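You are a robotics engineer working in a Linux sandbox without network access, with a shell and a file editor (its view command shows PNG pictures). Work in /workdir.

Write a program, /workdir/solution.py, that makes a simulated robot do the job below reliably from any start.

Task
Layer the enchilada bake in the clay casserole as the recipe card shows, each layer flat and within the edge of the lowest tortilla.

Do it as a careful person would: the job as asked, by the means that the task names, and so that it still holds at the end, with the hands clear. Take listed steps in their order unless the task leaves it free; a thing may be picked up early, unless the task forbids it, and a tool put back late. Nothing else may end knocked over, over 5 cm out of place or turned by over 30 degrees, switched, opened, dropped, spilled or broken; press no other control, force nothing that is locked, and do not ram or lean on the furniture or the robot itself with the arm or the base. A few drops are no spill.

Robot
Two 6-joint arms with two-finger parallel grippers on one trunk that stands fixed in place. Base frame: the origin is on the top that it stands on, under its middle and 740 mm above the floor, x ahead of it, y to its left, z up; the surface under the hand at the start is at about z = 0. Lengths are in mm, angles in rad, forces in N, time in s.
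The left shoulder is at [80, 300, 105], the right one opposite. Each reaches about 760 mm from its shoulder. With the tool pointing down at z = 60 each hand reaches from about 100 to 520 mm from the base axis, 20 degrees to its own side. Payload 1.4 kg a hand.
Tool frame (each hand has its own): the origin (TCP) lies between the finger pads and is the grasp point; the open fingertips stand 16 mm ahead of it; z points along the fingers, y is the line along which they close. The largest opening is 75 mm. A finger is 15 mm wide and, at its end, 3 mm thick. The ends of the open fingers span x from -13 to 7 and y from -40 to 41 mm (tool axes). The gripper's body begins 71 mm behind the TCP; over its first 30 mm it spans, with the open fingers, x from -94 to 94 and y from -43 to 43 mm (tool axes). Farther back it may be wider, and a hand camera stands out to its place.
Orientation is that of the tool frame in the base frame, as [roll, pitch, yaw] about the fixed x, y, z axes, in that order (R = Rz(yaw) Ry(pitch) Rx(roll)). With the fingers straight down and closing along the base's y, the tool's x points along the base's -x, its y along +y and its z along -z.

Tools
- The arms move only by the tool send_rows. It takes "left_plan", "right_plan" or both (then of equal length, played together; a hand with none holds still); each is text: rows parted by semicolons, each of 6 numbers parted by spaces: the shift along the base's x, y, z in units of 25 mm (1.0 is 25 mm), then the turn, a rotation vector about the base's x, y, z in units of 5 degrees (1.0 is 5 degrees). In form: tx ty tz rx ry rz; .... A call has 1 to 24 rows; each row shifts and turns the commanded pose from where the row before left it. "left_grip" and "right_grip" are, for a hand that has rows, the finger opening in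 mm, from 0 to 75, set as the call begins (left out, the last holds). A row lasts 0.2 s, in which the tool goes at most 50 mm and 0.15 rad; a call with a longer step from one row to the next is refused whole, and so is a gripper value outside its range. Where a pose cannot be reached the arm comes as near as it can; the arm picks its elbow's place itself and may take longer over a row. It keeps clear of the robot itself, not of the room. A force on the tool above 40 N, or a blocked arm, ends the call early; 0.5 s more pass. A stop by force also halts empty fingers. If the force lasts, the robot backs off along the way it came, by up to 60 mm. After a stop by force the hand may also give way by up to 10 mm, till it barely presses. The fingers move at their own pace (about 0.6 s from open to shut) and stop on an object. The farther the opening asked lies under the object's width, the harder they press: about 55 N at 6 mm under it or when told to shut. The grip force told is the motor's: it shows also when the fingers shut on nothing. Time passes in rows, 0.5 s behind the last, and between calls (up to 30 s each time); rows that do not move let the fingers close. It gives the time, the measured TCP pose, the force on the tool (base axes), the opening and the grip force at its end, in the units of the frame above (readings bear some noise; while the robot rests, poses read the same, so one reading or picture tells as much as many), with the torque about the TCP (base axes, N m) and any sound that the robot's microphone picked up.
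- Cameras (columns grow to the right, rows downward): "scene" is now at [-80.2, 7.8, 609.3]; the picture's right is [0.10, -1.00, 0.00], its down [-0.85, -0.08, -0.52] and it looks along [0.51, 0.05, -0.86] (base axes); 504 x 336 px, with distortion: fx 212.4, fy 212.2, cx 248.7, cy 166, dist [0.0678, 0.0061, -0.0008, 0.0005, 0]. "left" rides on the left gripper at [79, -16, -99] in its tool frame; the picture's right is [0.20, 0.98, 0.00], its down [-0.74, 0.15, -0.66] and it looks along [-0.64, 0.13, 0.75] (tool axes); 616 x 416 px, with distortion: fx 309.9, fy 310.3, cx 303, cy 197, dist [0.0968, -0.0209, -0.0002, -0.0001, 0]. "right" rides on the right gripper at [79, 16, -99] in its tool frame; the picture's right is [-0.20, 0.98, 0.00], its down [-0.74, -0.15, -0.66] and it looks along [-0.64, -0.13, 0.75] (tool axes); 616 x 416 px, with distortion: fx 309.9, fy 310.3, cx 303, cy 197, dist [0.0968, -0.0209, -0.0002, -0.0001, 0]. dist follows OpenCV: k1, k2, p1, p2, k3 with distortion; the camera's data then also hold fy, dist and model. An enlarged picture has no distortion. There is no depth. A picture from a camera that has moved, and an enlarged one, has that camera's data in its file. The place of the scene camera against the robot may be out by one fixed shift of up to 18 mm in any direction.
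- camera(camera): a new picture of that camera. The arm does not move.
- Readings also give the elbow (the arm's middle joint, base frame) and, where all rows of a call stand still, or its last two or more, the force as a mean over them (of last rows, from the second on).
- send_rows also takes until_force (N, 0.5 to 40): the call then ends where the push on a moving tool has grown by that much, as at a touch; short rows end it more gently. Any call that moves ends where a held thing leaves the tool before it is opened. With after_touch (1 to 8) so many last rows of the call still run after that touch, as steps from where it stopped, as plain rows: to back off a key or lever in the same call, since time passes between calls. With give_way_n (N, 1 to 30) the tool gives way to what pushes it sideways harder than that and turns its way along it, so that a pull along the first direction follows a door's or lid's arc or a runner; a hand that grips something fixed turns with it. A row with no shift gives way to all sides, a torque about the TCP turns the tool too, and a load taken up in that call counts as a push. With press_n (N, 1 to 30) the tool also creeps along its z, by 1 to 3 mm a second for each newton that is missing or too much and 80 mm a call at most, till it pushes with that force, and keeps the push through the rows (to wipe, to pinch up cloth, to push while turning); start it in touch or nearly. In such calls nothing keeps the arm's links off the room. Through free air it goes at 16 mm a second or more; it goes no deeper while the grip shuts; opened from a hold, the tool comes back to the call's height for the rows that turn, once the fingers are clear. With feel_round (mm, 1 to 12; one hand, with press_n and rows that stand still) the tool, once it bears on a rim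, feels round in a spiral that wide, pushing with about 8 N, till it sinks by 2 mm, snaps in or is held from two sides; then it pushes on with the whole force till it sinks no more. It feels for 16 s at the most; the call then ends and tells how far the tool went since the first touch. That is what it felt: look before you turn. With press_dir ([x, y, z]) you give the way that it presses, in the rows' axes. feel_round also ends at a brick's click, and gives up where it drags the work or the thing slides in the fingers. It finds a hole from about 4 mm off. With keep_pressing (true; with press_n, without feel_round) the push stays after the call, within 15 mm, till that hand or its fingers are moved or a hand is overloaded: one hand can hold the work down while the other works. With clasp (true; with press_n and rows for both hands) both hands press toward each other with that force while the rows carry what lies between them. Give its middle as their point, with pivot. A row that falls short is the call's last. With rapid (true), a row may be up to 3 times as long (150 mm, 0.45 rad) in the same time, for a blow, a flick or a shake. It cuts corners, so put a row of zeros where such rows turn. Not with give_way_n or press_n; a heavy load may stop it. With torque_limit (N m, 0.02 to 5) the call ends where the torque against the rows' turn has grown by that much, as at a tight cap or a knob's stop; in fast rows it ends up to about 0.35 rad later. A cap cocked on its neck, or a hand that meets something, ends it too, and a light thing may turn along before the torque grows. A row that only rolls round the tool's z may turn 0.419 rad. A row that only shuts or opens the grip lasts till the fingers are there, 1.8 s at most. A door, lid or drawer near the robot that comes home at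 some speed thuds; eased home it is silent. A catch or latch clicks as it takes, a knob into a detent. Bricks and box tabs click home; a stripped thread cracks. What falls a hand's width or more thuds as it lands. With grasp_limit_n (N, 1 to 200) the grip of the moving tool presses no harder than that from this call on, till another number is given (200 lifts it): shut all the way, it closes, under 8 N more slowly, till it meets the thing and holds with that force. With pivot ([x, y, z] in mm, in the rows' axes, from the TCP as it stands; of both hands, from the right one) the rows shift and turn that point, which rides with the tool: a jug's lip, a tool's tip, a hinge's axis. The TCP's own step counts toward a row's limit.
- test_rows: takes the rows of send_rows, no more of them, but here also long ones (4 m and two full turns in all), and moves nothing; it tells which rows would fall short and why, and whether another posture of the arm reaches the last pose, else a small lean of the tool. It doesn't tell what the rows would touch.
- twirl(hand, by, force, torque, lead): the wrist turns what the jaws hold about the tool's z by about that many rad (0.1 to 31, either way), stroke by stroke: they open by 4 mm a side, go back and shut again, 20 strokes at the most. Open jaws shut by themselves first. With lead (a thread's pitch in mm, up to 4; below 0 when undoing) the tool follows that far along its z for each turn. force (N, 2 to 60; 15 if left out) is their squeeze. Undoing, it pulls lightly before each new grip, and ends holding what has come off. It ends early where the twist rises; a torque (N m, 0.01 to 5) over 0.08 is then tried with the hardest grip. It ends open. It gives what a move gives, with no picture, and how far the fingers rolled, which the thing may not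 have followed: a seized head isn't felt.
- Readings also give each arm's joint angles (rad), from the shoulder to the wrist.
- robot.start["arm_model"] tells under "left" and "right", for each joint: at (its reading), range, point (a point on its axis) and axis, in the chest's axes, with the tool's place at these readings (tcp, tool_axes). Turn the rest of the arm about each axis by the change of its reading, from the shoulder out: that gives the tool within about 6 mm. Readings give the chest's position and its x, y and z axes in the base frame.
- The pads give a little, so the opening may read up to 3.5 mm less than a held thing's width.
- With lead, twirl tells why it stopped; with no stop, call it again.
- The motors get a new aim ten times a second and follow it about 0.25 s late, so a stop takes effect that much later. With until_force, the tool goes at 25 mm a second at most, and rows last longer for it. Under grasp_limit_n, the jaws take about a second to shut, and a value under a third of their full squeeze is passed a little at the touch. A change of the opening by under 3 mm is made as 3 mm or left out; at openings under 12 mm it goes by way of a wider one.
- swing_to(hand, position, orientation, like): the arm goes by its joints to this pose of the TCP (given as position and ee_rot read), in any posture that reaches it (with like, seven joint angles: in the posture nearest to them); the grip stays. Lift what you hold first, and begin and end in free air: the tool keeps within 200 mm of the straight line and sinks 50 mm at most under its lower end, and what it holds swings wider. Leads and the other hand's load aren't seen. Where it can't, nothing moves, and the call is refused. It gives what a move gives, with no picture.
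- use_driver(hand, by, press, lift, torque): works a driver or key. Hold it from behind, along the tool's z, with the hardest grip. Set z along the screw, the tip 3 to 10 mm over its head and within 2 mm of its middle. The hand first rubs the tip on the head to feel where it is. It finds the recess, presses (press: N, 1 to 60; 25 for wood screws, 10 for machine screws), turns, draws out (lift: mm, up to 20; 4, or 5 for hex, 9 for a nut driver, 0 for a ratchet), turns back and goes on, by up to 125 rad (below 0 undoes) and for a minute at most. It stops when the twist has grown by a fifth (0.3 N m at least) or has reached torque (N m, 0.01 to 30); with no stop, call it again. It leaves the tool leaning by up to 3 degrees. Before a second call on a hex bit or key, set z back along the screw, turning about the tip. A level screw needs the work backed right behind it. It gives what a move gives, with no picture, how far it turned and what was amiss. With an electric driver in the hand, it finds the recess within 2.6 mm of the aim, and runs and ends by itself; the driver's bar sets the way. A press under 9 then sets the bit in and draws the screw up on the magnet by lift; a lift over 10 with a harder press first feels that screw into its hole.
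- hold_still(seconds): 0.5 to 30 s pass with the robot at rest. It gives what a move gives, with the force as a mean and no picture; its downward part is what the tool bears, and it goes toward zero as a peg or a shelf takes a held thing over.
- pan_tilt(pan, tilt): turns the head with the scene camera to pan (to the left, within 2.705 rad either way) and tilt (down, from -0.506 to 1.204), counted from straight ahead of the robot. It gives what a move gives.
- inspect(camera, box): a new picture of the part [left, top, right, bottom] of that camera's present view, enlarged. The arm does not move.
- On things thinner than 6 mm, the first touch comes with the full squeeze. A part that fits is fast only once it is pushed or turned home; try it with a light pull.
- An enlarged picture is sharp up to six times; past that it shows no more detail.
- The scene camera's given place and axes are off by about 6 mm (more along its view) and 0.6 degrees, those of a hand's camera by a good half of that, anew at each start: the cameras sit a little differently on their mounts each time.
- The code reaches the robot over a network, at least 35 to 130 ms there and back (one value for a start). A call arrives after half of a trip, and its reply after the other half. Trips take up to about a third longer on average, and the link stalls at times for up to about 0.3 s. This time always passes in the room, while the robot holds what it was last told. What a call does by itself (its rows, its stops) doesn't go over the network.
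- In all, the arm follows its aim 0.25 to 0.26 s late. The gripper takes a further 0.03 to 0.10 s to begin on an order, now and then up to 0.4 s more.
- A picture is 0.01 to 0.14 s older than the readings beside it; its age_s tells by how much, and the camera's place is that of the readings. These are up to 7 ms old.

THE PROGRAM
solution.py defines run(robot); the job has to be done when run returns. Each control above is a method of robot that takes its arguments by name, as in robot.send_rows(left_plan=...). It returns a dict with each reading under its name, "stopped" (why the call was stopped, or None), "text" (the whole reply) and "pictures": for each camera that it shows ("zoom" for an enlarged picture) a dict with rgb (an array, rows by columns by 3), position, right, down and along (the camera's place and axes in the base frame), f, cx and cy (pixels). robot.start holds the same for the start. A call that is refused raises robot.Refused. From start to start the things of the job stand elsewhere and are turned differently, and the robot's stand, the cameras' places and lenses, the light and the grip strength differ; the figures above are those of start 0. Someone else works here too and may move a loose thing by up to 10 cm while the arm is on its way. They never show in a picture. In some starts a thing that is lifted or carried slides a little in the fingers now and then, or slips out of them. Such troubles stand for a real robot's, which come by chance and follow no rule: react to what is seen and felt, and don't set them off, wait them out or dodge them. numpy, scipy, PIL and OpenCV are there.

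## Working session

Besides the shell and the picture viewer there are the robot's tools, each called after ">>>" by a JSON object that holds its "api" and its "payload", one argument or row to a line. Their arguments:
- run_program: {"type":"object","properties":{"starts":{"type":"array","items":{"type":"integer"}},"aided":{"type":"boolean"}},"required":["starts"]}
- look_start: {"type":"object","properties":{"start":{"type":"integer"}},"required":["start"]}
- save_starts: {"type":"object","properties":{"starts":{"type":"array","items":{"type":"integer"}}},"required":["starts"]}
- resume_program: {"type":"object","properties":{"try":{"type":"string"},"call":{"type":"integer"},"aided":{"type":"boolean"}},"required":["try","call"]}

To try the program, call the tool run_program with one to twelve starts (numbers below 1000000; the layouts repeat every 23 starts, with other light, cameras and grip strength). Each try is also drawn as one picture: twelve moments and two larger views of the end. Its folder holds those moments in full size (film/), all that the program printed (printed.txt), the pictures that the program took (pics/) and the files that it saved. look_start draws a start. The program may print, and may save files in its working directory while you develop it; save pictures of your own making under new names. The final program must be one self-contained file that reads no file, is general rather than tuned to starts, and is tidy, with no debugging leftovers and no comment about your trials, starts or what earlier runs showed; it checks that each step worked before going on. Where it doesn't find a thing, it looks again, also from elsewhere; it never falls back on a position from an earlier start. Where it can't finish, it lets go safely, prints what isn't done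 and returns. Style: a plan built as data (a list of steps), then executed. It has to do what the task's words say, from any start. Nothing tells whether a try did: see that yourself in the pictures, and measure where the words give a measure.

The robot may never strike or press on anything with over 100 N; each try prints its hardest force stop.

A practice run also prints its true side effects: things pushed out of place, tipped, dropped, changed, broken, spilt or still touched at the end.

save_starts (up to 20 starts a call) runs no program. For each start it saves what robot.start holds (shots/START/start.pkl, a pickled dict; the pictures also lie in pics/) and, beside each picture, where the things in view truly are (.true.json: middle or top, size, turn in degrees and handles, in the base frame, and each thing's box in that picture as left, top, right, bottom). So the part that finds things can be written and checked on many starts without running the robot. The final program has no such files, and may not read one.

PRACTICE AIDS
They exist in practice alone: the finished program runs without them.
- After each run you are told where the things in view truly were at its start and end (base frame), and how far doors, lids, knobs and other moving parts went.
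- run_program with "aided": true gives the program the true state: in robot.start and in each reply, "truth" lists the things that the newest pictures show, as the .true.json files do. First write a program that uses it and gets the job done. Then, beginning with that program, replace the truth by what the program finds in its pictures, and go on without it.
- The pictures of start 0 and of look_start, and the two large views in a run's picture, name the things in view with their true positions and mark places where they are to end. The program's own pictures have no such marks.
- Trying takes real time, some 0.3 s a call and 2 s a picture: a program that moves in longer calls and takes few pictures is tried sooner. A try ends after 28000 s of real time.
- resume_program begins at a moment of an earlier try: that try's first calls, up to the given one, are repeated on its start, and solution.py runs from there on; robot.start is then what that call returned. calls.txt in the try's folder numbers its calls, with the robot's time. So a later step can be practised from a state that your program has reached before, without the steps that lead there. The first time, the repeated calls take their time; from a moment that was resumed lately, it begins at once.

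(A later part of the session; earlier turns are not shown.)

```bash
cd /workdir && ls -la . src dev && wc -l src/*.py && cat src/p1_geometry.py
```

```text
.:
total 220
drwxr-xr-x 10 agent agent  4096 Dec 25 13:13 .
drwxr-xr-x 22 root  root   4096 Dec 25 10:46 ..
-rw-r--r--  1 agent agent  2384 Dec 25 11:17 an1.py
-rw-r--r--  1 agent agent  1507 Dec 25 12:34 an10.py
-rw-r--r--  1 agent agent  2244 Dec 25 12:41 an11.py
-rw-r--r--  1 agent agent  1390 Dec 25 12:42 an12.py
-rw-r--r--  1 agent agent   334 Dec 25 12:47 an13.py
-rw-r--r--  1 agent agent   649 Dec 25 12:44 an14.py
-rw-r--r--  1 agent agent  1267 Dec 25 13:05 an15.py
-rw-r--r--  1 agent agent  1048 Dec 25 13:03 an16.py
-rw-r--r--  1 agent agent   763 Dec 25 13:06 an17.py
-rw-r--r--  1 agent agent  1558 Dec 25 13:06 an18.py
-rw-r--r--  1 agent agent  1987 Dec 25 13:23 an19.py
-rw-r--r--  1 agent agent  3656 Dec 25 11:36 an2.py
-rw-r--r--  1 agent agent  1339 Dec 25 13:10 an20.py
-rw-r--r--  1 agent agent  3021 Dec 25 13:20 an21.py
-rw-r--r--  1 agent agent   713 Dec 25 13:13 an22.py
-rw-r--r--  1 agent agent  1839 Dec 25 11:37 an3.py
-rw-r--r--  1 agent agent   820 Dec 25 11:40 an4.py
-rw-r--r--  1 agent agent   716 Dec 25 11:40 an5.py
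-rw-r--r--  1 agent agent  1638 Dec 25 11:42 an6.py
-rw-r--r--  1 agent agent  3595 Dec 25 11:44 an7.py
-rw-r--r--  1 agent agent  1059 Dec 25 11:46 an8.py
-rw-r--r--  1 agent agent   746 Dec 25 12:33 an9.py
-rw-r--r--  1 agent agent     0 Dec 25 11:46 dbg.txt
drwxr-xr-x  2 agent agent  4096 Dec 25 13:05 dev
-rwxr-xr-x  1 agent agent   233 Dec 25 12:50 dry.sh
-rw-r--r--  1 agent agent  9694 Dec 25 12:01 exp.py
-rw-r--r--  1 agent agent  1583 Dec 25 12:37 exp2.py
-rw-r--r--  1 agent agent  1611 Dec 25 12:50 exp3.py
-rw-r--r--  1 agent agent  1655 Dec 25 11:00 kin.py
-rwxr-xr-x  1 agent agent    87 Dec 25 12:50 mk.sh
-rw-r--r--  1 agent agent   807 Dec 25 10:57 mont.py
drwxr-xr-x  3 agent agent  4096 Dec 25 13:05 old
drwxr-xr-x  2 agent agent  4096 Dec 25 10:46 pics
drwxr-xr-x 36 agent agent  4096 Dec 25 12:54 runs
drwxr-xr-x 42 agent agent  4096 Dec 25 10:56 shots
-rw-r--r--  1 agent agent 46736 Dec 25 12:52 solution.py
drwxr-xr-x  2 agent agent  4096 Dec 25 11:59 src
drwxr-xr-x  3 agent agent  4096 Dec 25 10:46 start0
-rw-r--r--  1 agent agent   768 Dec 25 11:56 t1.py
-rw-r--r--  1 agent agent  2249 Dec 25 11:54 t_cal.py
drwxr-xr-x  3 agent agent  4096 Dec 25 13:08 tmp

dev:
total 52
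drwxr-xr-x  2 agent agent 4096 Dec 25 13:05 .
drwxr-xr-x 10 agent agent 4096 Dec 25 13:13 ..
-rw-r--r--  1 agent agent 2145 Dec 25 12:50 aid.py
-rw-r--r--  1 agent agent 1166 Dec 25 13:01 cal_all.py
-rw-r--r--  1 agent agent 1228 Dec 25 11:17 cam0.py
-rw-r--r--  1 agent agent 1747 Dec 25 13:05 ds.py
-rw-r--r--  1 agent agent 1482 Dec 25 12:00 fake.py
-rw-r--r--  1 agent agent 1070 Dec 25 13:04 layouts.py
-rw-r--r--  1 agent agent 1510 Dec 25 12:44 lg.py
-rw-r--r--  1 agent agent 6109 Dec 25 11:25 lib0.py
-rw-r--r--  1 agent agent 1950 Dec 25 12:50 log.py
-rw-r--r--  1 agent agent  177 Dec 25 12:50 tail.py

src:
total 72
drwxr-xr-x  2 agent agent  4096 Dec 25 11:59 .
drwxr-xr-x 10 agent agent  4096 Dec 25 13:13 ..
-rw-r--r--  1 agent agent  7660 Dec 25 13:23 p1_geometry.py
-rw-r--r--  1 agent agent 15144 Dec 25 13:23 p2_camera.py
-rw-r--r--  1 agent agent  6322 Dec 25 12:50 p3_arm.py
-rw-r--r--  1 agent agent 13586 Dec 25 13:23 p4_vision.py
-rw-r--r--  1 agent agent  8106 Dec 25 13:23 p5_room.py
-rw-r--r--  1 agent agent  4190 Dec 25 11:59 p6_skills.py
  202 src/p1_geometry.py
  329 src/p2_camera.py
  141 src/p3_arm.py
  245 src/p4_vision.py
  153 src/p5_room.py
   88 src/p6_skills.py
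 1158 total
"""Layers the enchilada bake in the clay casserole, in the order of the recipe card.

The joint readings are a few degrees off, so each arm calibrates itself against the round
things that its hand camera sees, and looks again before every grasp and every placing.
Lengths are in mm and angles in rad, unless a name or a comment says degrees.
"""
from dataclasses import dataclass, field
from functools import cached_property

import cv2
import numpy as np
from scipy.ndimage import map_coordinates, maximum_filter
from scipy.sparse.csgraph import dijkstra
from scipy.spatial.transform import Rotation


class Trouble(Exception):
    """A step did not work out."""


# ------------------------------------------------------------------------------------ geometry

X, Y, Z = range(3)
UP = np.array([0.0, 0.0, 1.0])
SIDES = {"left": 1.0, "right": -1.0}
JOINT_RANGE = np.array([[-2.583, 3.019], [-1.536, 2.059], [0.035, 3.054],
                        [-1.536, 1.536], [0.035, 3.107], [-2.059, 2.059]])
ELBOW_STRAIGHT = 2.88
WRIST_TO_TCP = np.array([44.0, 0.0, 166.3])
TIP = np.array([0.0, 0.0, 16.0])


def vector(x, y, z):
    return np.stack(np.broadcast_arrays(x, y, z), -1).astype(float)


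def level(heading):
    return vector(np.cos(heading), np.sin(heading), 0)


def at_height(point, z):
    return vector(point[..., X], point[..., Y], z)


def norm(v):
    return np.linalg.norm(v, axis=-1)


def bearing(v):
    return np.arctan2(v[..., Y], v[..., X])


def ring(centre, radius, count=72):
    return centre + np.reshape(radius, (-1, 1)) * level(np.arange(count) * 2 * np.pi / count)


def from_segment(points, a, b):
    """Distances of points from the straight piece between a and b."""
    a, along = a[..., None, :], (b - a)[..., None, :]
    part = np.clip(((points - a) * along).sum(-1) / (along**2).sum(-1), 0, 1)
    return norm(points - a - part[..., None] * along)


def grid(*axes):
    return [a.ravel() for a in np.meshgrid(*axes, indexing="ij")]


def shift(offset):
    """Poses are 4 x 4 matrices; this and the following functions also take stacks of them."""
    offset = np.asarray(offset, float)
    pose = np.broadcast_to(np.eye(4), offset.shape[:-1] + (4, 4)).copy()
    pose[..., :3, 3] = offset
    return pose


def spin(axis, angle):
    pose = shift(np.zeros(np.shape(angle) + (3,)))
    a, b = (axis + 1) % 3, (axis + 2) % 3
    pose[..., a, a] = pose[..., b, b] = np.cos(angle)
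    pose[..., b, a], pose[..., a, b] = np.sin(angle), -np.sin(angle)
    return pose


def make_pose(position, axes):
    pose = shift(position)
    pose[:3, :3] = axes
    return pose


def place_of(pose):
    return pose[..., :3, 3]


def carry(pose, points):
    return points @ np.swapaxes(pose[..., :3, :3], -1, -2) + place_of(pose)[..., None, :]


def tip_pose(tip, heading, pitch, roll=0.0, lean=0.0):
    """The tool with the middle of its fingertips at tip, pointing along heading, pitch below level."""
    return (shift(tip) @ spin(Z, heading) @ spin(Y, pitch) @ spin(X, roll)
            @ spin(Y, np.pi / 2 - np.asarray(lean)) @ shift(-TIP))


def tip_of(pose):
    return place_of(pose @ shift(TIP))


def arm_base(side):
    return np.array([60.0, 300.0 * side, 105.0])


def arm_links(side, q):
    """Poses of the shoulder, the elbow, the two wrist joints and the tool."""
    shoulder = shift(arm_base(side)) @ spin(Z, -side * q[..., 0]) @ shift([20, 0, 0]) @ spin(Y, q[..., 1])
    elbow = shoulder @ shift([0, 0, 264]) @ spin(Y, q[..., 2] - np.pi / 2)
    wrist = elbow @ shift([245, 0, 60]) @ spin(Y, q[..., 3])
    hand = wrist @ shift([74, 0, 0]) @ spin(Z, side * (q[..., 4] - np.pi / 2))
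    tool = hand @ spin(X, -side * q[..., 5]) @ spin(Y, np.pi / 2) @ shift(WRIST_TO_TCP)
    return shoulder, elbow, wrist, hand, tool


def tool_pose(side, q):
    return arm_links(side, q)[-1]


def solve_joints(side, pose):
    """Joint angles for a tool pose; NaN where it is too far away."""
    upper, fore = 264.0, np.hypot(245, 60)
    hand = place_of(pose @ shift(-WRIST_TO_TCP)) - arm_base(side)
    yaw = bearing(hand)
    local = spin(Z, -yaw) @ pose
    sway = np.arcsin(np.clip(local[..., Y, Z], -1, 1))
    dip = np.arctan2(-local[..., Z, Z], local[..., X, Z])
    out = norm(hand[..., :2]) - 20 - 74 * np.cos(dip)
    high = hand[..., Z] + 74 * np.sin(dip)
    span = np.hypot(out, high)
    with np.errstate(invalid="ignore"):
        lift = np.arctan2(out, high) - np.arccos((upper**2 + span**2 - fore**2) / (2 * upper * span))
    slope = np.arctan2(upper * np.cos(lift) - high, out - upper * np.sin(lift)) + np.arctan2(60, 245)
    rest = spin(Z, -sway) @ spin(Y, -dip) @ local
    return np.stack([-side * yaw, lift, slope - lift + np.pi / 2, dip - slope, np.pi / 2 + side * sway,
                     -side * np.arctan2(rest[..., Z, Y], rest[..., Y, Y])], -1)


def joint_room(q):
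    """How far the tightest joint is from its stop; below 0 where the pose can't be reached."""
    room = np.minimum(q - JOINT_RANGE[:, 0], JOINT_RANGE[:, 1] - q).min(-1)
    return np.nan_to_num(room, nan=-1.0)


def gravity_load(side, q):
    """The weight's moment (kg m) about the shoulder, the elbow and the two wrist joints."""
    links = arm_links(side, q)
    places = np.stack([place_of(link) for link in links], -2) / 1000
    mass = np.array([0.0, 1.0, 0.55, 0.55, 0.25])
    axes = [link[..., :3, Y] for link in links[:3]] + [side * links[3][..., :3, Z]]
    levers = [mass[j:] @ (places[..., j:, :] - places[..., j, None, :]) for j in range(4)]
    return np.stack([(np.cross(lever, -UP) * axis).sum(-1) for lever, axis in zip(levers, axes)], -1)


FINGER_OUTLINE = np.array([[-45, 2.2, -27], [-18, 0, 1.4], [-5.2, -0.2, 15.3], [5.5, -0.4, 14.6],
                           [5.7, 2.4, 15.9], [5.6, 7.5, -11], [5.6, 23, -48]])


def on_finger(points, sign, opening):
    """Points given from a finger's inner face, in the tool's frame."""
    return (points + [0, opening / 2, 0]) * [1, sign, 1]


def subdivide(corners, step):
    pieces = [np.linspace(a, b, int(norm(b - a) // step) + 3)[1:-1] for a, b in zip(corners, corners[1:])]
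    return np.concatenate(pieces)


def hand_shape(side, opening):
    """Points on the fingers, and points on the rest of the hand, in the tool's frame."""
    finger = np.r_[FINGER_OUTLINE, subdivide(FINGER_OUTLINE, 14), [[-18, 5, 1], [-45, 12, -27]]]
    fingers = np.concatenate([on_finger(finger, sign, opening) for sign in (-1, 1)])
    knuckle = max(45, opening / 2 + 24)
    body = vector(*grid([-98, -62, -26, 10], [-knuckle, 0, knuckle], [-55, -100]))
    wrist = np.concatenate([ring(np.array([-44, 0, z]), 32, 6) for z in (-135, -170)])
    camera = vector(*grid([69, 101], np.array([-16, 16]) - 16 * side, [-94, -126]))
    stalk = vector([30, 50], -16 * side, -92)
    return fingers, np.r_[body, wrist, camera, stalk]


HOUSING_RADII = np.array([50.0, 45.0, 35.0, 42.0, 40.0, 38.0])


def housings(links):
    """Middles of the balls that cover the elbow, the forearm and the wrist."""
    return np.concatenate([carry(links[1], np.array([[0, 0, 0], [0, 0, 60], [120, 0, 60]])),
                           carry(links[2], np.array([[0, 0, 0], [74, 0, 0], [74, 0, 55]]))], -2)


def self_clearance(side, q, opening):
    """How far the hand keeps from its own arm's foot and upper arm."""
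    links = arm_links(side, q)
    hand = carry(links[-1], np.concatenate(hand_shape(side, opening)))
    foot, wing = at_height(arm_base(side), 0), np.array([0, 80, 0])
    return np.min([from_segment(hand, foot, arm_base(side)) - 70, from_segment(hand, foot - wing, foot + wing) - 55,
                   from_segment(hand, place_of(links[0]), place_of(links[1])) - 35], (0, -1))
```

```bash
cd /workdir && cat src/p2_camera.py
```

```text
# ------------------------------------------------------------------------------------ pictures

class Lens:
    """Maps between points in a camera's frame and its pixels."""

    def __init__(self, picture):
        self.size = np.array(picture["rgb"].shape[1::-1])
        self.focal = np.array([picture["f"], picture.get("fy", picture["f"])])
        self.middle = np.array([picture["cx"], picture["cy"]])
        self.radial = np.asarray(picture.get("dist", [0, 0]), float)[:2]

    def stretch(self, plane):
        r2 = np.minimum((plane**2).sum(-1, keepdims=True), 2.5)
        return 1 + r2 * (self.radial[0] + r2 * self.radial[1])

    def pixels(self, points):
        plane = points[..., :2] / np.maximum(points[..., 2:], 1e-3)
        return plane * self.stretch(plane) * self.focal + self.middle

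    def rays(self, pixels):
        plane = seen = (pixels - self.middle) / self.focal
        for _ in range(6):
            plane = seen / self.stretch(plane)
        rays = vector(plane[..., 0], plane[..., 1], 1)
        return rays / norm(rays)[..., None]


def seen_from(camera, points):
    return (points - place_of(camera)[..., None, :]) @ camera[..., :3, :3]


def lookup(mask, pixels):
    """The mask's values at these pixels; False outside it."""
    size = np.array(mask.shape[::-1])
    pixels = np.nan_to_num(pixels, nan=-1.0)
    index = np.clip(pixels, 0, size - 1).astype(int)
    return mask[index[..., 1], index[..., 0]] & ((pixels >= 0) & (pixels < size)).all(-1)


@dataclass
class Shot:
    """A hand camera's picture, with the joint angles at which it was taken."""
    rgb: np.ndarray
    joints: np.ndarray
    free: np.ndarray

    @cached_property
    def colour(self):
        return np.log(cv2.GaussianBlur(self.rgb.astype(np.float32), (0, 0), 0.8) + 12)

    def channel(self, weights):
        return self.colour @ np.float32(weights)


BRIGHT, PALE, RED, GREEN, WARM = (1, 0, 0), (0, 0, 1), (1, -1, 0), (-0.6, 1, -0.4), (1, 0, -1)


def find_edges(image, pixels, reach, least):
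    """Where the image falls most steeply across an outline, going to its left-hand side.

    Gives the outline's normals, the edge points, and which of those are clear edges.
    """
    along = np.gradient(pixels, axis=0)
    normals = np.c_[-along[:, 1], along[:, 0]] / (norm(along)[:, None] + 1e-9)
    steps = np.arange(-reach - 1, reach + 1.01, 0.25)
    samples = pixels[:, None] + steps[:, None] * normals[:, None]
    fall = -4 * np.gradient(map_coordinates(image, samples.T[::-1], order=1, mode="nearest").T, axis=1)
    best = fall.argmax(1)
    clear = (fall.max(1) > least) & (abs(steps[best]) <= reach)
    return normals, samples[np.arange(len(best)), best], clear


# -------------------------------------------------------------------------------------- things

def mushroom_face(x, y):
    cap = (np.hypot(x / 19.3, (y + 4) / 21.8) < 1) & (y > -4.5)
    gills = np.hypot((abs(x) - 12) / 4.8, (y + 1.6) / 2.1) < 1
    return cap & ~gills | (abs(x) < 6.5) & (y > -17.5) & (y < 0)


def onion_face(x, y):
    return (np.hypot(x, y + 11) < 22) & (y > -11)


def jalapeno_face(x, y):
    return abs(np.hypot(x, y) - 11.8) < 2.2


@dataclass(frozen=True)
class Kind:
    """A kind of thing: its size, the height of its edge, the tint in which it stands out, and its looks."""
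    name: str
    radius: float
    height: float
    tint: tuple
    face: object = None
    turns: bool = False

    def covers(self, x, y):
        return self.face(x, y) if self.face else np.hypot(x, y) < self.radius


DISH = Kind("casserole", 100.0, 43.0, RED)
TORTILLA = Kind("tortilla", 69.1, 19.0, BRIGHT)
CHEESE = Kind("cheese slice", 56.2, 19.0, BRIGHT)
MUSHROOM = Kind("mushroom slice", 20.0, 10.0, PALE, mushroom_face, True)
ONION = Kind("onion slice", 24.0, 10.0, PALE, onion_face, True)
JALAPENO = Kind("jalapeno ring", 14.0, 10.0, GREEN, jalapeno_face)
SHEETS, TOPPINGS = (TORTILLA, CHEESE), (MUSHROOM, ONION, JALAPENO)
ROUNDS = (DISH, *SHEETS)
RIM_WIDTH, DISH_FLOOR, DISH_FLOOR_RADIUS = 6.0, 7.0, 85.0
SHEET_THICKNESS, TOPPING_THICKNESS, SLATE_HEIGHT = 2.0, 10.0, 8.0
SLAT_WIDTH, SLAT_HEIGHT, SLAT_PITCH = 14.0, 18.0, {TORTILLA: 43.7, CHEESE: 46.5}
CARD_WIDTH, CARD_HEIGHT, CARD_LEAN = 420.0, 297.0, np.radians(27)


# --------------------------------------------------------------------------------- calibration

@dataclass(eq=False)
class Landmark:
    """A thing whose middle and wavy outline are part of an arm's calibration."""
    kind: Kind
    index: np.ndarray
    yaw: float = 0.0
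    support: float = 0.0

    def centre(self, state):
        return state[self.index[:3]]

    def outline(self, state, inset=0.0):
        angle = np.arange(72) * 2 * np.pi / 72
        waves = np.c_[np.cos(3 * angle), np.sin(3 * angle), np.cos(7 * angle), np.sin(7 * angle)]
        return ring(self.centre(state), self.kind.radius - inset + waves @ state[self.index[3:]])


class Calibration:
    """A Kalman filter over one arm's errors and the places of the things it has seen."""

    OFFSET, SAG, BASE, MOUNT, TWIST, SLACK = (slice(0, 6), slice(6, 10), slice(10, 13),
                                              slice(13, 16), slice(16, 19), slice(19, 25))
    SLACK_SIZE = np.array([0.002, 0.002, 0.002, 0.003, 0.004, 0.004])
    PIXEL_NOISE = 1.5

    def __init__(self, side, joints, picture):
        self.side, self.first, self.last = side, joints, joints
        self.lens = Lens(picture)
        axes = np.array([picture["right"], picture["down"], picture["along"]]).T
        camera = make_pose(picture["position"], Rotation.from_matrix(axes).as_matrix())
        self.mount = np.linalg.inv(tool_pose(side, joints)) @ camera
        self.state = np.zeros(25)
        self.state[1], self.state[self.SAG] = -0.021, (0.019, 0.024, 0.15, 0.1)
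        spread = np.r_[0.01, 0.012, 0.015, 0.025, 0.03, 0.04, 0.004, 0.008, 0.04, 0.06,
                       3, 3, 3, 4, 3, 4, 0.004, 0.004, 0.004, self.SLACK_SIZE]
        self.covariance = np.diag(spread**2)
        self.landmarks = []

    def bent(self, q, state):
        error = state[self.OFFSET] + state[self.SLACK] + np.zeros_like(q)
        error[..., 1:5] += state[self.SAG] * gravity_load(self.side, q)
        return error

    def base_shift(self, state):
        """The readings are about right where the arm starts, whatever its joints' errors."""
        error = self.bent(self.first, state) - state[self.SLACK]
        read, true = tool_pose(self.side, np.array([self.first, self.first + error]))
        return state[self.BASE] + place_of(read) - place_of(true)

    def links(self, q, state=None):
        """Where the arm's links truly are at these joint readings."""
        state = self.state if state is None else state
        return shift(self.base_shift(state)) @ np.array(arm_links(self.side, q + self.bent(q, state)))

    def tool(self, q, state=None):
        return self.links(q, state)[-1]

    def joints(self, pose):
        """The joint readings at which the tool is truly at this pose."""
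        true = solve_joints(self.side, shift(-self.base_shift(self.state)) @ pose)
        return true - self.bent(true - self.bent(true, self.state), self.state)

    def mounted(self, state=None):
        state = self.state if state is None else state
        return shift(state[self.MOUNT]) @ self.mount @ make_pose(
            np.zeros(3), Rotation.from_rotvec(state[self.TWIST]).as_matrix())

    def camera(self, q, state=None):
        return self.tool(q, state) @ self.mounted(state)

    def project(self, camera, points):
        return self.lens.pixels(seen_from(camera, points))

    def locate(self, shot, pixel, height):
        """The point at this height that shows at the pixel."""
        camera = self.camera(shot.joints)
        ray = camera[:3, :3] @ self.lens.rays(pixel)
        return place_of(camera) + ray * (height - place_of(camera)[Z]) / ray[Z]

    def free_view(self, opening):
        """The part of the picture that the hand itself doesn't hide."""
        width, height = self.lens.size
        hidden = np.zeros((height, width), np.uint8)
        finger = np.r_[FINGER_OUTLINE, [[6, 26, -56], [6, 26, -66], [6, 0, -66], [-75, 2, -58]]]
        for sign in (-1, 1):
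            corners = self.project(self.mounted(), on_finger(finger, sign, opening))
            cv2.fillConvexPoly(hidden, cv2.convexHull(corners.round().astype(np.int32)), 1)
        slider = self.project(self.mounted(), vector(10, np.array([-40, 0, 40]), -63))
        hidden[int(slider[:, 1].min()):] = 1
        hidden[:1] = hidden[:, :1] = hidden[:, -1:] = 1
        return cv2.dilate(hidden, np.ones((11, 11), np.uint8)) == 0

    def move_on(self, q):
        """The play in the joints settles anew as they turn."""
        keep = np.ones(len(self.state))
        keep[self.SLACK] = np.exp(-norm(q - self.last) / 0.4 - 0.05)
        self.state = self.state * keep
        self.covariance = self.covariance * np.outer(keep, keep)
        self.covariance[self.SLACK, self.SLACK] += np.diag((1 - keep[self.SLACK]**2) * self.SLACK_SIZE**2)
        self.last = q

    def add(self, kind, centre, height_spread=0.1):
        landmark = Landmark(kind, len(self.state) + np.arange(7))
        self.state = np.r_[self.state, centre, np.zeros(4)]
        self.covariance = np.pad(self.covariance, (0, 7))
        self.covariance[landmark.index, landmark.index] = np.r_[40, 40, height_spread,
                                                                np.full(4, 0.6 if kind in SHEETS else 0.01)]**2
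        self.landmarks.append(landmark)
        return landmark

    def drop(self, landmark):
        self.state = np.delete(self.state, landmark.index)
        self.covariance = np.delete(np.delete(self.covariance, landmark.index, 0), landmark.index, 1)
        self.landmarks.remove(landmark)
        for other in self.landmarks:
            other.index = other.index - 7 * (other.index[0] > landmark.index[0])

    def loosen(self, landmark, spread):
        """Allows that the thing may have shifted by about that much."""
        self.covariance[landmark.index[:2], landmark.index[:2]] += spread**2

    def centre(self, landmark):
        return landmark.centre(self.state)

    def known(self, *kinds):
        return [landmark for landmark in self.landmarks if landmark.kind in kinds]

    def nearest(self, kind, place, within):
        near = [m for m in self.known(kind) if norm((self.centre(m) - place)[:2]) < within]
        return min(near, key=lambda m: norm(self.centre(m) - place), default=None)

    def fuse(self, measure, landmarks, reaches, noise=PIXEL_NOISE):
        """Updates the filter; measure(reach) gives a function that tells a state's misses, in pixels."""
        prior, weight = self.state.copy(), np.linalg.inv(self.covariance)
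        used = np.concatenate([np.arange(self.SLACK.stop), *(landmark.index for landmark in landmarks)])
        nudges = np.diag(np.sqrt(np.diag(self.covariance)) * 1e-3)[used]
        for reach in reaches:
            misses, origin = measure(reach), self.state
            miss = misses(origin)
            slope = np.zeros((len(miss), len(origin)))
            slope[:, used] = np.array([(misses(origin + nudge) - miss) / nudge.max() for nudge in nudges]).T
            for _ in range(4):
                left = miss + slope @ (self.state - origin)
                trust = slope.T / (noise**2 * (1 + (left / (reach / 3))**2))
                information = weight + trust @ slope
                self.state = self.state - np.linalg.solve(information, trust @ left + weight @ (self.state - prior))
        self.covariance = np.linalg.inv(information)

    def fit_points(self, shot, landmarks, pixels, noise):
        """Refines the filter from the pixels at which the landmarks' middles show."""
        def misses(state):
            centres = np.array([landmark.centre(state) for landmark in landmarks])
            return (self.project(self.camera(shot.joints, state), centres) - pixels).ravel()

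        self.fuse(lambda reach: misses, landmarks, (300, 8 * noise), noise)

    def fit_outlines(self, outlines, curves, landmarks, reaches):
        """Pulls outlines onto the edges in pictures; tells for each how many points show and how many fit.

        outlines(state) gives the pixels of each; curves holds for each the image, its mask of
        usable pixels, the least contrast, and which points count.
        """
        def search(reach):
            for pixels, (image, free, least, counts) in zip(outlines(self.state), curves):
                normals, edges, clear = find_edges(image, pixels, reach, least)
                shown = lookup(free, pixels) & counts
                yield normals * (shown & clear & lookup(free, edges))[:, None], edges, shown, pixels

        def measure(reach):
            normals, edges, *_ = map(np.concatenate, zip(*search(reach)))
            return lambda state: ((np.concatenate(outlines(state)) - edges) * normals).sum(1)

        self.fuse(measure, landmarks, reaches)
        return [(shown.sum(), (normals.any(1) & (norm(pixels - edges) < 1.5)).sum())
                for normals, edges, shown, pixels in search(3)]

    def fit_fingers(self, shots, opening):
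        """Finds how the camera sits on the hand, from the fingers' outline against changing backgrounds."""
        image = np.log(np.mean([shot.rgb[..., 0] for shot in shots], 0) + 12)
        outline = subdivide(FINGER_OUTLINE, 6)
        fingers = [on_finger(outline, sign, opening)[::-sign] for sign in (-1, 1)]
        curves = [(-cv2.GaussianBlur(image, (0, 0), 0.8), np.ones(image.shape, bool), 0.05, True)] * 2
        self.fit_outlines(lambda state: [self.project(self.mounted(state), finger) for finger in fingers],
                          curves, [], (24, 12, 5, 3))

    def fit_rounds(self, shot, landmarks, reaches=(10, 5, 3)):
        """Refines the filter from the edges of round things, and notes each one's share of fitting edge."""
        eye = place_of(self.camera(shot.joints))
        parts, curves = [], []
        for landmark in landmarks:
            if landmark.kind is DISH:
                rim = landmark.outline(self.state)
                outward = (rim - self.centre(landmark)) / DISH.radius
                wall_hidden = ((eye - rim) * outward).sum(1) < 0.1 * (eye[Z] - DISH.height)
                parts += [(landmark, 0.0), (landmark, RIM_WIDTH)]
                curves += [(shot.channel(RED), shot.free, 0.035, wall_hidden),
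                           (-shot.channel((0.5, 0.5, 0)), shot.free, 0.035, True)]
            else:
                parts.append((landmark, 0.0))
                curves.append((shot.channel(landmark.kind.tint), shot.free, 0.04, True))

        def outlines(state):
            camera = self.camera(shot.joints, state)
            return [self.project(camera, landmark.outline(state, inset)) for landmark, inset in parts]

        counts = self.fit_outlines(outlines, curves, landmarks, reaches)
        for landmark in landmarks:
            shown, fitting = np.sum([c for c, part in zip(counts, parts) if part[0] is landmark], 0)
            landmark.support = fitting / max(shown, 20)
```

```bash
cd /workdir && cat src/p3_arm.py src/p4_vision.py
```

```text
# -------------------------------------------------------------------------------------- motion

class Stopped(Trouble):
    """A move ended early."""


class Slipped(Trouble):
    """What the fingers held is gone."""


def eased(count):
    """Shares of a move, row by row, that begin and end gently."""
    t = np.arange(1, count + 1) / count
    return t - 0.6 * np.sin(2 * np.pi * t) / (2 * np.pi)


def pose_step(a, b):
    """The shift and the turn from one pose to the next, in the base's axes."""
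    turn = Rotation.from_matrix(b[:3, :3] @ a[:3, :3].T).as_rotvec()
    return place_of(b) - place_of(a), turn


def between(a, b, shares):
    move, turn = pose_step(a, b)
    return np.array([make_pose(place_of(a) + share * move, Rotation.from_rotvec(share * turn).as_matrix() @ a[:3, :3])
                     for share in shares])


class Arm:
    """Moves one arm to true poses, making up for its errors and its joints' friction."""

    FRICTION = np.array([0.005, 0.012, 0.011, 0.008, 0.008, 0.007])
    LEVER = np.array([350, 400, 350, 240, 170, 45])

    def __init__(self, robot, name):
        self.robot, self.name, self.side = robot, name, SIDES[name]
        self.base = arm_base(self.side)
        self.read(robot.start)
        self.aim = self.joints
        self.lags = np.array([-self.FRICTION, self.FRICTION])
        self.model = Calibration(self.side, self.joints, robot.start["pictures"][name])

    def read(self, reply):
        axes = Rotation.from_euler("xyz", reply[f"{self.name}_ee_rot"]).as_matrix()
        self.joints = solve_joints(self.side, make_pose(reply[f"{self.name}_position"], axes))
        self.opening = float(reply[f"{self.name}_gripper_width"])
        self.force = np.array(reply[f"{self.name}_wrist_force"])

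    @property
    def pose(self):
        return self.model.tool(self.joints)

    @property
    def tip(self):
        return tip_of(self.pose)

    def send(self, aims, grip=None, **options):
        aims = np.clip(aims, JOINT_RANGE[:, 0] + 0.004, JOINT_RANGE[:, 1] - 0.004)
        poses = tool_pose(self.side, np.r_[[self.aim], aims])
        rows = []
        for a, b in zip(poses, poses[1:]):
            move, turn = pose_step(a, b)
            parts = int(max(norm(move) / 48, norm(turn) / 0.145)) + 1
            rows += [" ".join(f"{v:.4f}" for v in np.r_[move / 25, np.degrees(turn) / 5] / parts)] * parts
        if grip is not None:
            options[f"{self.name}_grip"] = float(grip)
        for first in range(0, len(rows), 24):
            reply = self.robot.send_rows(**{f"{self.name}_plan": ";".join(rows[first:first + 24])}, **options)
            self.read(reply)
            if reply["stopped"]:
                self.aim = self.joints
                raise (Slipped if "left the tool" in reply["stopped"] else Stopped)(reply["stopped"])
            if "out of reach" in reply["text"]:
                self.aim = self.joints
                raise Stopped(f"the {self.name} arm fell short")
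        self.aim = aims[-1]

    def friction(self):
        """The joints' mean lag behind their aims, and what friction adds to it either way."""
        return self.lags.mean(0), np.maximum((self.lags[1] - self.lags[0]) / 2, self.FRICTION / 2)

    def follow(self, path, **options):
        """Goes through these joint angles, a row each, aiming past them by the friction."""
        if np.isnan(path).any():
            raise Trouble(f"the {self.name} arm does not reach there")
        mean, friction = self.friction()
        load = np.clip((self.aim - self.joints - mean) / friction, -1, 1)
        aims = []
        for q, step in zip(path, np.diff(np.r_[[self.joints], path], axis=0)):
            load = np.clip(load + step / 0.0015, -1, 1)
            aims.append(q + mean + load * friction)
        self.send(np.array(aims), **options)

    def glide(self, *poses, pace=15.0, **options):
        """Goes in straight lines through the poses, at about pace mm a row."""
        corners = [self.pose, *poses]
        lengths = [max(norm(move), 200 * norm(turn), 1e-6) for move, turn in map(pose_step, corners, corners[1:])]
        ends = np.cumsum(lengths)
        way = []
        for gone in eased(int(ends[-1] // pace) + 1) * ends[-1]:
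            leg = min(np.searchsorted(ends, gone), len(poses) - 1)
            way.extend(between(corners[leg], corners[leg + 1], [1 - (ends[leg] - gone) / lengths[leg]]))
        self.follow(self.model.joints(np.array(way)), **options)

    def joint_path(self, start, end, pace):
        change = end - start
        fine = tool_pose(self.side, np.linspace(start, end, 20))
        length = norm(np.diff(place_of(fine), axis=0)).sum()
        turn = sum(norm(pose_step(a, b)[1]) for a, b in zip(fine, fine[1:]))
        count = int(max(length / pace, max(turn, abs(change).max()) * 280 / pace)) + 1
        return start + eased(count)[:, None] * change

    def swing(self, stations, pace=28.0, **options):
        """Goes by its joints through the stations, in free air, and learns how far they lag."""
        stations = [self.joints, *stations]
        self.follow(np.concatenate([self.joint_path(a, b, pace) for a, b in zip(stations, stations[1:])]), **options)
        moved = np.outer([-1, 1], stations[-1] - stations[-2]) > 0.08
        self.lags += 0.25 * moved * np.clip(self.aim - self.joints - self.lags, -0.012, 0.012)

    def settle(self, pose, within=1.5, tries=3):
        """Nudges the joints that friction has left short of the pose."""
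        goal = self.model.joints(pose)
        mean, friction = self.friction()
        for _ in range(tries):
            if norm(self.tip - tip_of(pose)) < within:
                return
            short = goal - self.joints
            way = np.sign(short)
            push = np.clip((self.aim - self.joints - mean) * way, 0.9 * friction, 2.2 * friction)
            self.send([np.where(abs(short) * self.LEVER > 0.45 * within, goal + mean + way * push, self.aim)] * 2)

    def grip(self, opening, force=200):
        self.send([self.aim] * 2, grip=opening, grasp_limit_n=force)

    def look(self):
        self.send([self.aim])
        picture = self.robot.camera(camera=self.name)["pictures"][self.name]
        self.model.move_on(self.joints)
        return Shot(picture["rgb"], self.joints, self.model.free_view(self.opening))


# -------------------------------------------------------------------------------------- seeing

@dataclass(eq=False)
class Sighting:
    kind: Kind
    centre: np.ndarray
    pixel: np.ndarray
    yaw: float
    score: float


class TopView:
    """A shot redrawn on a level plane: for each cell its place and its colour, and whether it is seen."""

    def __init__(self, model, shot, centre, half, step, flattest=0.35):
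        self.model, self.camera, self.step = model, model.camera(shot.joints), step
        self.eye = place_of(self.camera)
        cells = np.arange(-(half // step), half // step + 1) * step
        self.places = centre + vector(cells[:, None], cells[None, :], 0)
        pixels = np.clip(model.project(self.camera, self.places), -9, 9999).astype(np.float32)
        rays = self.eye - self.places
        self.seen = lookup(shot.free, pixels) & (rays[..., Z] > flattest * norm(rays))
        self.colour = cv2.remap(shot.colour, pixels, None, cv2.INTER_LINEAR)

    def channel(self, tint):
        return self.colour @ np.float32(tint)

    def smoothed(self, image, blur):
        seen = np.float32(self.seen)
        total, weight = (cv2.GaussianBlur(part, (0, 0), blur / self.step) for part in (image * seen, seen))
        return total / (weight + 1e-6)

    def slopes(self, tint, blur, faint):
        """The way in which the tint grows at each cell; about 1 long at any edge that is more than faint."""
        image = self.channel(tint)
        slopes = np.array(np.gradient(self.smoothed(image, blur) - self.smoothed(image, 4 * blur))) * 3.5 * blur / self.step
        return np.float32(slopes * self.seen / (maximum_filter(np.hypot(*slopes), 3) + faint))

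    def match(self, slopes, covers, size, yaw, fewest):
        """For each cell, how well the edges about it fit the shape; less where under that share of it shows."""
        half = int(size / self.step) + 4
        fine = (np.arange(-3 * half - 1, 3 * half + 2) / 3) * self.step
        x, y = fine[:, None], fine[None, :]
        shape = np.float32(covers(x * np.cos(yaw) + y * np.sin(yaw), y * np.cos(yaw) - x * np.sin(yaw)))
        edges = np.array(np.gradient(cv2.GaussianBlur(shape, (0, 0), 1.8)[1::3, 1::3]))
        fit, shown = (sum(cv2.filter2D(image, -1, kernel, borderType=cv2.BORDER_CONSTANT) for image, kernel in pairs)
                      for pairs in (zip(slopes, edges), [(np.float32(self.seen), np.hypot(*edges))]))
        return fit / np.maximum(shown, fewest * np.hypot(*edges).sum())

    def find(self, kind, least, fewest=0.8, yaws=None):
        """The things of this kind that show here, the clearest first."""
        if yaws is None:
            yaws = np.radians(np.arange(0, 360, 12)) if kind.turns else [0.0]
        slopes = self.slopes(kind.tint, 0.9 * self.step, 0.25 if kind in SHEETS else 0.08)
        scores = np.array([self.match(slopes, kind.covers, kind.radius, yaw, fewest) for yaw in yaws])
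        score = scores.max(0)
        peaks = (score > least) & (score == maximum_filter(score, int(kind.radius / self.step) * 2 + 1))
        sightings = []
        for i, j in np.argwhere(peaks[1:-1, 1:-1]) + 1:
            turn = scores[:, i, j].argmax()
            between_cells = vector(summit(*scores[turn, i - 1:i + 2, j]), summit(*scores[turn, i, j - 1:j + 2]), 0)
            centre = self.places[i, j] + self.step * between_cells
            sightings.append(Sighting(kind, centre, self.model.project(self.camera, centre[None])[0],
                                      yaws[turn], score[i, j]))
        return sorted(sightings, key=lambda sighting: -sighting.score)


def summit(before, at, after):
    """Where the parabola through three evenly spaced values peaks, counted from the middle one."""
    return float(np.clip((after - before) / (4 * at - 2 * before - 2 * after + 1e-9), -0.5, 0.5))


def patch(pixel, half):
    column, row = np.maximum(pixel.astype(int), half)
    return np.s_[row - half:row + half, column - half:column + half]


def share_shown(model, shot, landmark, flattest=0.4):
    """How much of a landmark's outline the shot should show."""
    camera, outline = model.camera(shot.joints), landmark.outline(model.state)
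    rays = place_of(camera) - outline
    return (lookup(shot.free, model.project(camera, outline)) & (rays[:, Z] > flattest * norm(rays))).mean()


def follow_rounds(model, shot):
    """Fits the round things that should be in view; gives those that turn out not to be there."""
    shares = {landmark: share_shown(model, shot, landmark) for landmark in model.known(*ROUNDS)}
    shown = [landmark for landmark in shares if shares[landmark] > 0.2]
    if shown:
        model.fit_rounds(shot, shown)
    return [landmark for landmark in shown if shares[landmark] > 0.5 and landmark.support < 0.35]


def spot_rounds(model, shot, rough=False):
    """Finds the casserole and the sheets in a shot; rough is for an arm whose errors are still large."""
    eye = place_of(model.camera(shot.joints))
    sightings = TopView(model, shot, at_height(eye, DISH.height), 500, 6, 0.4).find(DISH, 0.22, 0.6)
    view = TopView(model, shot, at_height(eye, TORTILLA.height), 480, 4, 0.4)
    sightings += view.find(TORTILLA, 0.28, 0.6) + view.find(CHEESE, 0.28, 0.6)
    sightings = [s for s in sorted(sightings, key=lambda s: -s.score)
                 if (np.median(shot.channel(RED)[patch(s.pixel, 12)]) > 0.6) == (s.kind is DISH)]
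    again = {model.nearest(sighting.kind, sighting.centre, 45): sighting.pixel for sighting in sightings[::-1]}
    again.pop(None, None)
    if rough and again:
        model.fit_points(shot, list(again), list(again.values()), 6.0)
    for landmark in follow_rounds(model, shot):
        model.drop(landmark)
    for sighting in sightings:
        kind = sighting.kind
        centre = model.locate(shot, sighting.pixel, kind.height)
        if any(norm(model.centre(other) - centre) < 0.7 * (kind.radius + other.kind.radius)
               for other in model.known(*ROUNDS)):
            continue
        before = model.state, model.covariance
        landmark = model.add(kind, centre)
        model.fit_rounds(shot, [landmark], (16, 8, 4, 3))
        if landmark.support < 0.7:
            model.drop(landmark)
            model.state, model.covariance = before


def on_slate(model, shot, points):
    """For points at the slate's height: 1 where the shot shows the slate, 0 where it doesn't, NaN where unseen."""
    pixels = model.project(model.camera(shot.joints), at_height(points, SLATE_HEIGHT))
    return np.where(lookup(shot.free, pixels), lookup(shot.channel(WARM) < 0.28, pixels), np.nan)


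def stands_out(model, shot, sighting):
    """Whether a topping's face is paler than nearly all that lies around it."""
    camera, pale = model.camera(shot.joints), shot.channel(sighting.kind.tint)
    face, around = (map_coordinates(pale, model.project(camera, ring(sighting.centre, radius, 24)).T[::-1],
                                    order=1, mode="nearest")
                    for radius in (12 if sighting.kind is JALAPENO else 7, sighting.kind.radius + 8))
    return np.percentile(face, 60) - np.percentile(around, 80)


def sight_toppings(model, shot, room, centre, half, step):
    """The toppings that a shot shows about a place, each at the height of what it lies on."""
    view = TopView(model, shot, at_height(centre, TOPPING_THICKNESS + SLATE_HEIGHT / 2), half, step, 0.45)
    view.seen &= room.open_table(view.places, view.eye)
    sightings = []
    for sighting in sorted((s for kind in TOPPINGS for s in view.find(kind, 0.3)), key=lambda s: -s.score):
        if stands_out(model, shot, sighting) > 0.04 and all(norm(s.centre - sighting.centre) > 22 for s in sightings):
            sightings.append(sighting)
    for sighting in sightings:
        around = on_slate(model, shot, ring(sighting.centre, sighting.kind.radius + 9, 24))
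        slate = np.nansum(around) / max(np.isfinite(around).sum(), 1)
        height = TOPPING_THICKNESS + np.interp(slate, [0.15, 0.45], [0, SLATE_HEIGHT])
        sighting.centre = model.locate(shot, sighting.pixel, height)
    return view, sightings


def spot_toppings(model, shot, room, centre, half, step=1.5):
    """Brings the toppings' landmarks about a place up to date with a shot."""
    view, sightings = sight_toppings(model, shot, room, centre, half, step)
    again = {model.nearest(sighting.kind, sighting.centre, 24): sighting for sighting in sightings[::-1]}
    again.pop(None, None)
    for landmark in model.known(*TOPPINGS):
        cells = (landmark.outline(model.state) - view.places[0, 0])[:, 1::-1] / step
        if landmark not in again and lookup(view.seen, cells).all():
            model.drop(landmark)
    for sighting in sightings:
        if sighting.score > 0.42 and sighting not in again.values():
            height = sighting.centre[Z] - TOPPING_THICKNESS
            again[model.add(sighting.kind, sighting.centre, 0.7 if height in (0, SLATE_HEIGHT) else 2.5)] = sighting
    if again:
        model.fit_points(shot, list(again), [sighting.pixel for sighting in again.values()], 1.5)
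    for landmark, sighting in again.items():
        landmark.yaw, landmark.support = sighting.yaw, sighting.score
    return list(again)


def find_slats(model, shots, landmark, about=None):
    """The heading of the slats under a sheet, and how far to the left of its middle a gap runs."""
    centre, pitch = model.centre(landmark), SLAT_PITCH[landmark.kind]
    headings = np.radians(np.arange(-90, 90, 0.5))
    across = level(headings + np.pi / 2)[:, :2].T
    waves = np.array([1, 2, 3]) * 2j * np.pi / pitch
    echoes = aligned = 0
    for shot in shots:
        view = TopView(model, shot, at_height(centre, SLAT_HEIGHT), 122, 1.5, 0.5)
        slopes = np.array(np.gradient(2 * view.smoothed(view.channel(BRIGHT), 1.2)))
        slopes *= view.seen / (maximum_filter(np.hypot(*slopes), 7) + 0.1)
        usable = (np.hypot(*slopes) > 0.2) & (norm(view.places - centre) < 122)
        for sheet in model.known(*SHEETS):
            usable &= norm(view.places - model.centre(sheet)) > sheet.kind.radius + 5
        top, slopes = view.places[usable], slopes[:, usable].T
        foot = top + (top - view.eye) * SLAT_HEIGHT / (view.eye[Z] - SLAT_HEIGHT)
        top, foot = ((points - centre)[:, :2] @ across for points in (top, foot))
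        rise = slopes @ across
        slat = np.where(rise > 0, np.minimum(top, foot) - SLAT_WIDTH / 2, np.maximum(top, foot) + SLAT_WIDTH / 2)
        weight = rise**16 / norm(slopes)[:, None]**12
        echoes = echoes + np.array([(weight * np.exp(wave * slat)).sum(0) for wave in waves])
        aligned = aligned + weight.sum(0)
    gaps = np.arange(-pitch / 2, pitch / 2, 0.25)
    score = (echoes.T @ np.exp(-np.outer(waves, gaps + pitch / 2))).real
    square = (aligned[:180] + aligned[180:]).argmax()
    best = max(square, square + 180, key=lambda i: score[i].max() if about is None else abs(np.cos(headings[i] - about)))
    return headings[best], gaps[score[best].argmax()]


def contrast(views, room, tint, inner, *outers):
    """For each row of points, how steadily the tint is higher at the inner ones than at all the outer ones."""
    votes = []
    for model, shot in views:
        camera, image = model.camera(shot.joints), np.where(shot.free, shot.channel(tint), np.nan)
        pixels = np.moveaxis(model.project(camera, np.array([inner, *outers])), -1, 0)
        values = map_coordinates(image, pixels[::-1], order=0, cval=np.nan)
        vote = np.tanh((values[0] - np.maximum(values[1], np.fmax.reduce(values[1:]))) / 0.12)
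        eye = place_of(camera)
        votes.append(np.where((norm(inner - eye) > 750) | room.hides(inner, eye), np.nan, vote))
    votes = np.concatenate(votes, -1)
    return np.nansum(votes, -1) / (np.isfinite(votes).sum(-1) + inner.shape[-2])


def find_card(views, room):
    """The pose of the middle of the recipe card's lower edge, from its border and its nine round pictures."""
    def border(inset):
        side, upright = CARD_WIDTH / 2 - inset, np.linspace(12, 200, 8)
        return np.r_[vector(0, side, upright), vector(0, -side, upright), vector(0, np.linspace(-200, 200, 14), inset)]

    def pictures(radius):
        column, row, angle = grid([106, -29, -163], [60, 147, 235], np.radians(np.arange(0, 360, 60)))
        return vector(0, column + radius * np.cos(angle), row + radius * np.sin(angle))

    best = np.array([550.0, 0.0, 0.0])
    for step, counts, margin in ((12, (18, 36, 0), 9), (6, (3, 3, 4), 6), (2, (3, 4, 3), 4)):
        options = best + np.transpose(grid(*(np.arange(-n, n + 1) for n in counts))) * step * np.array([1, 1, 0.004])
        poses = shift(at_height(options, 0)) @ spin(Z, options[:, 2])
        faces = poses @ spin(Y, CARD_LEAN)
        score = (contrast(views, room, PALE, carry(faces, border(margin)), carry(faces, border(-margin)))
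                 + 2 * contrast(views, room, WARM, carry(faces, pictures(33 - margin)), carry(faces, pictures(33 + margin))))
        best = options[score.argmax()]
    return poses[score.argmax()], score.max() / 3


def find_wall(views, room, start, end, outward):
    """How far outward from the line between two points the wooden top ends, and how clear that is."""
    distances = np.arange(0, 650, 3.0)
    lines = np.linspace(start, end, 30) + distances[:, None, None] * outward
    score = contrast(views, room, WARM, *(lines + beyond * outward for beyond in (-9, 9, 60, 150, 280)))
    score = np.convolve(score, np.ones(5) / 5, "same")
    return distances[score.argmax()], score.max()
```

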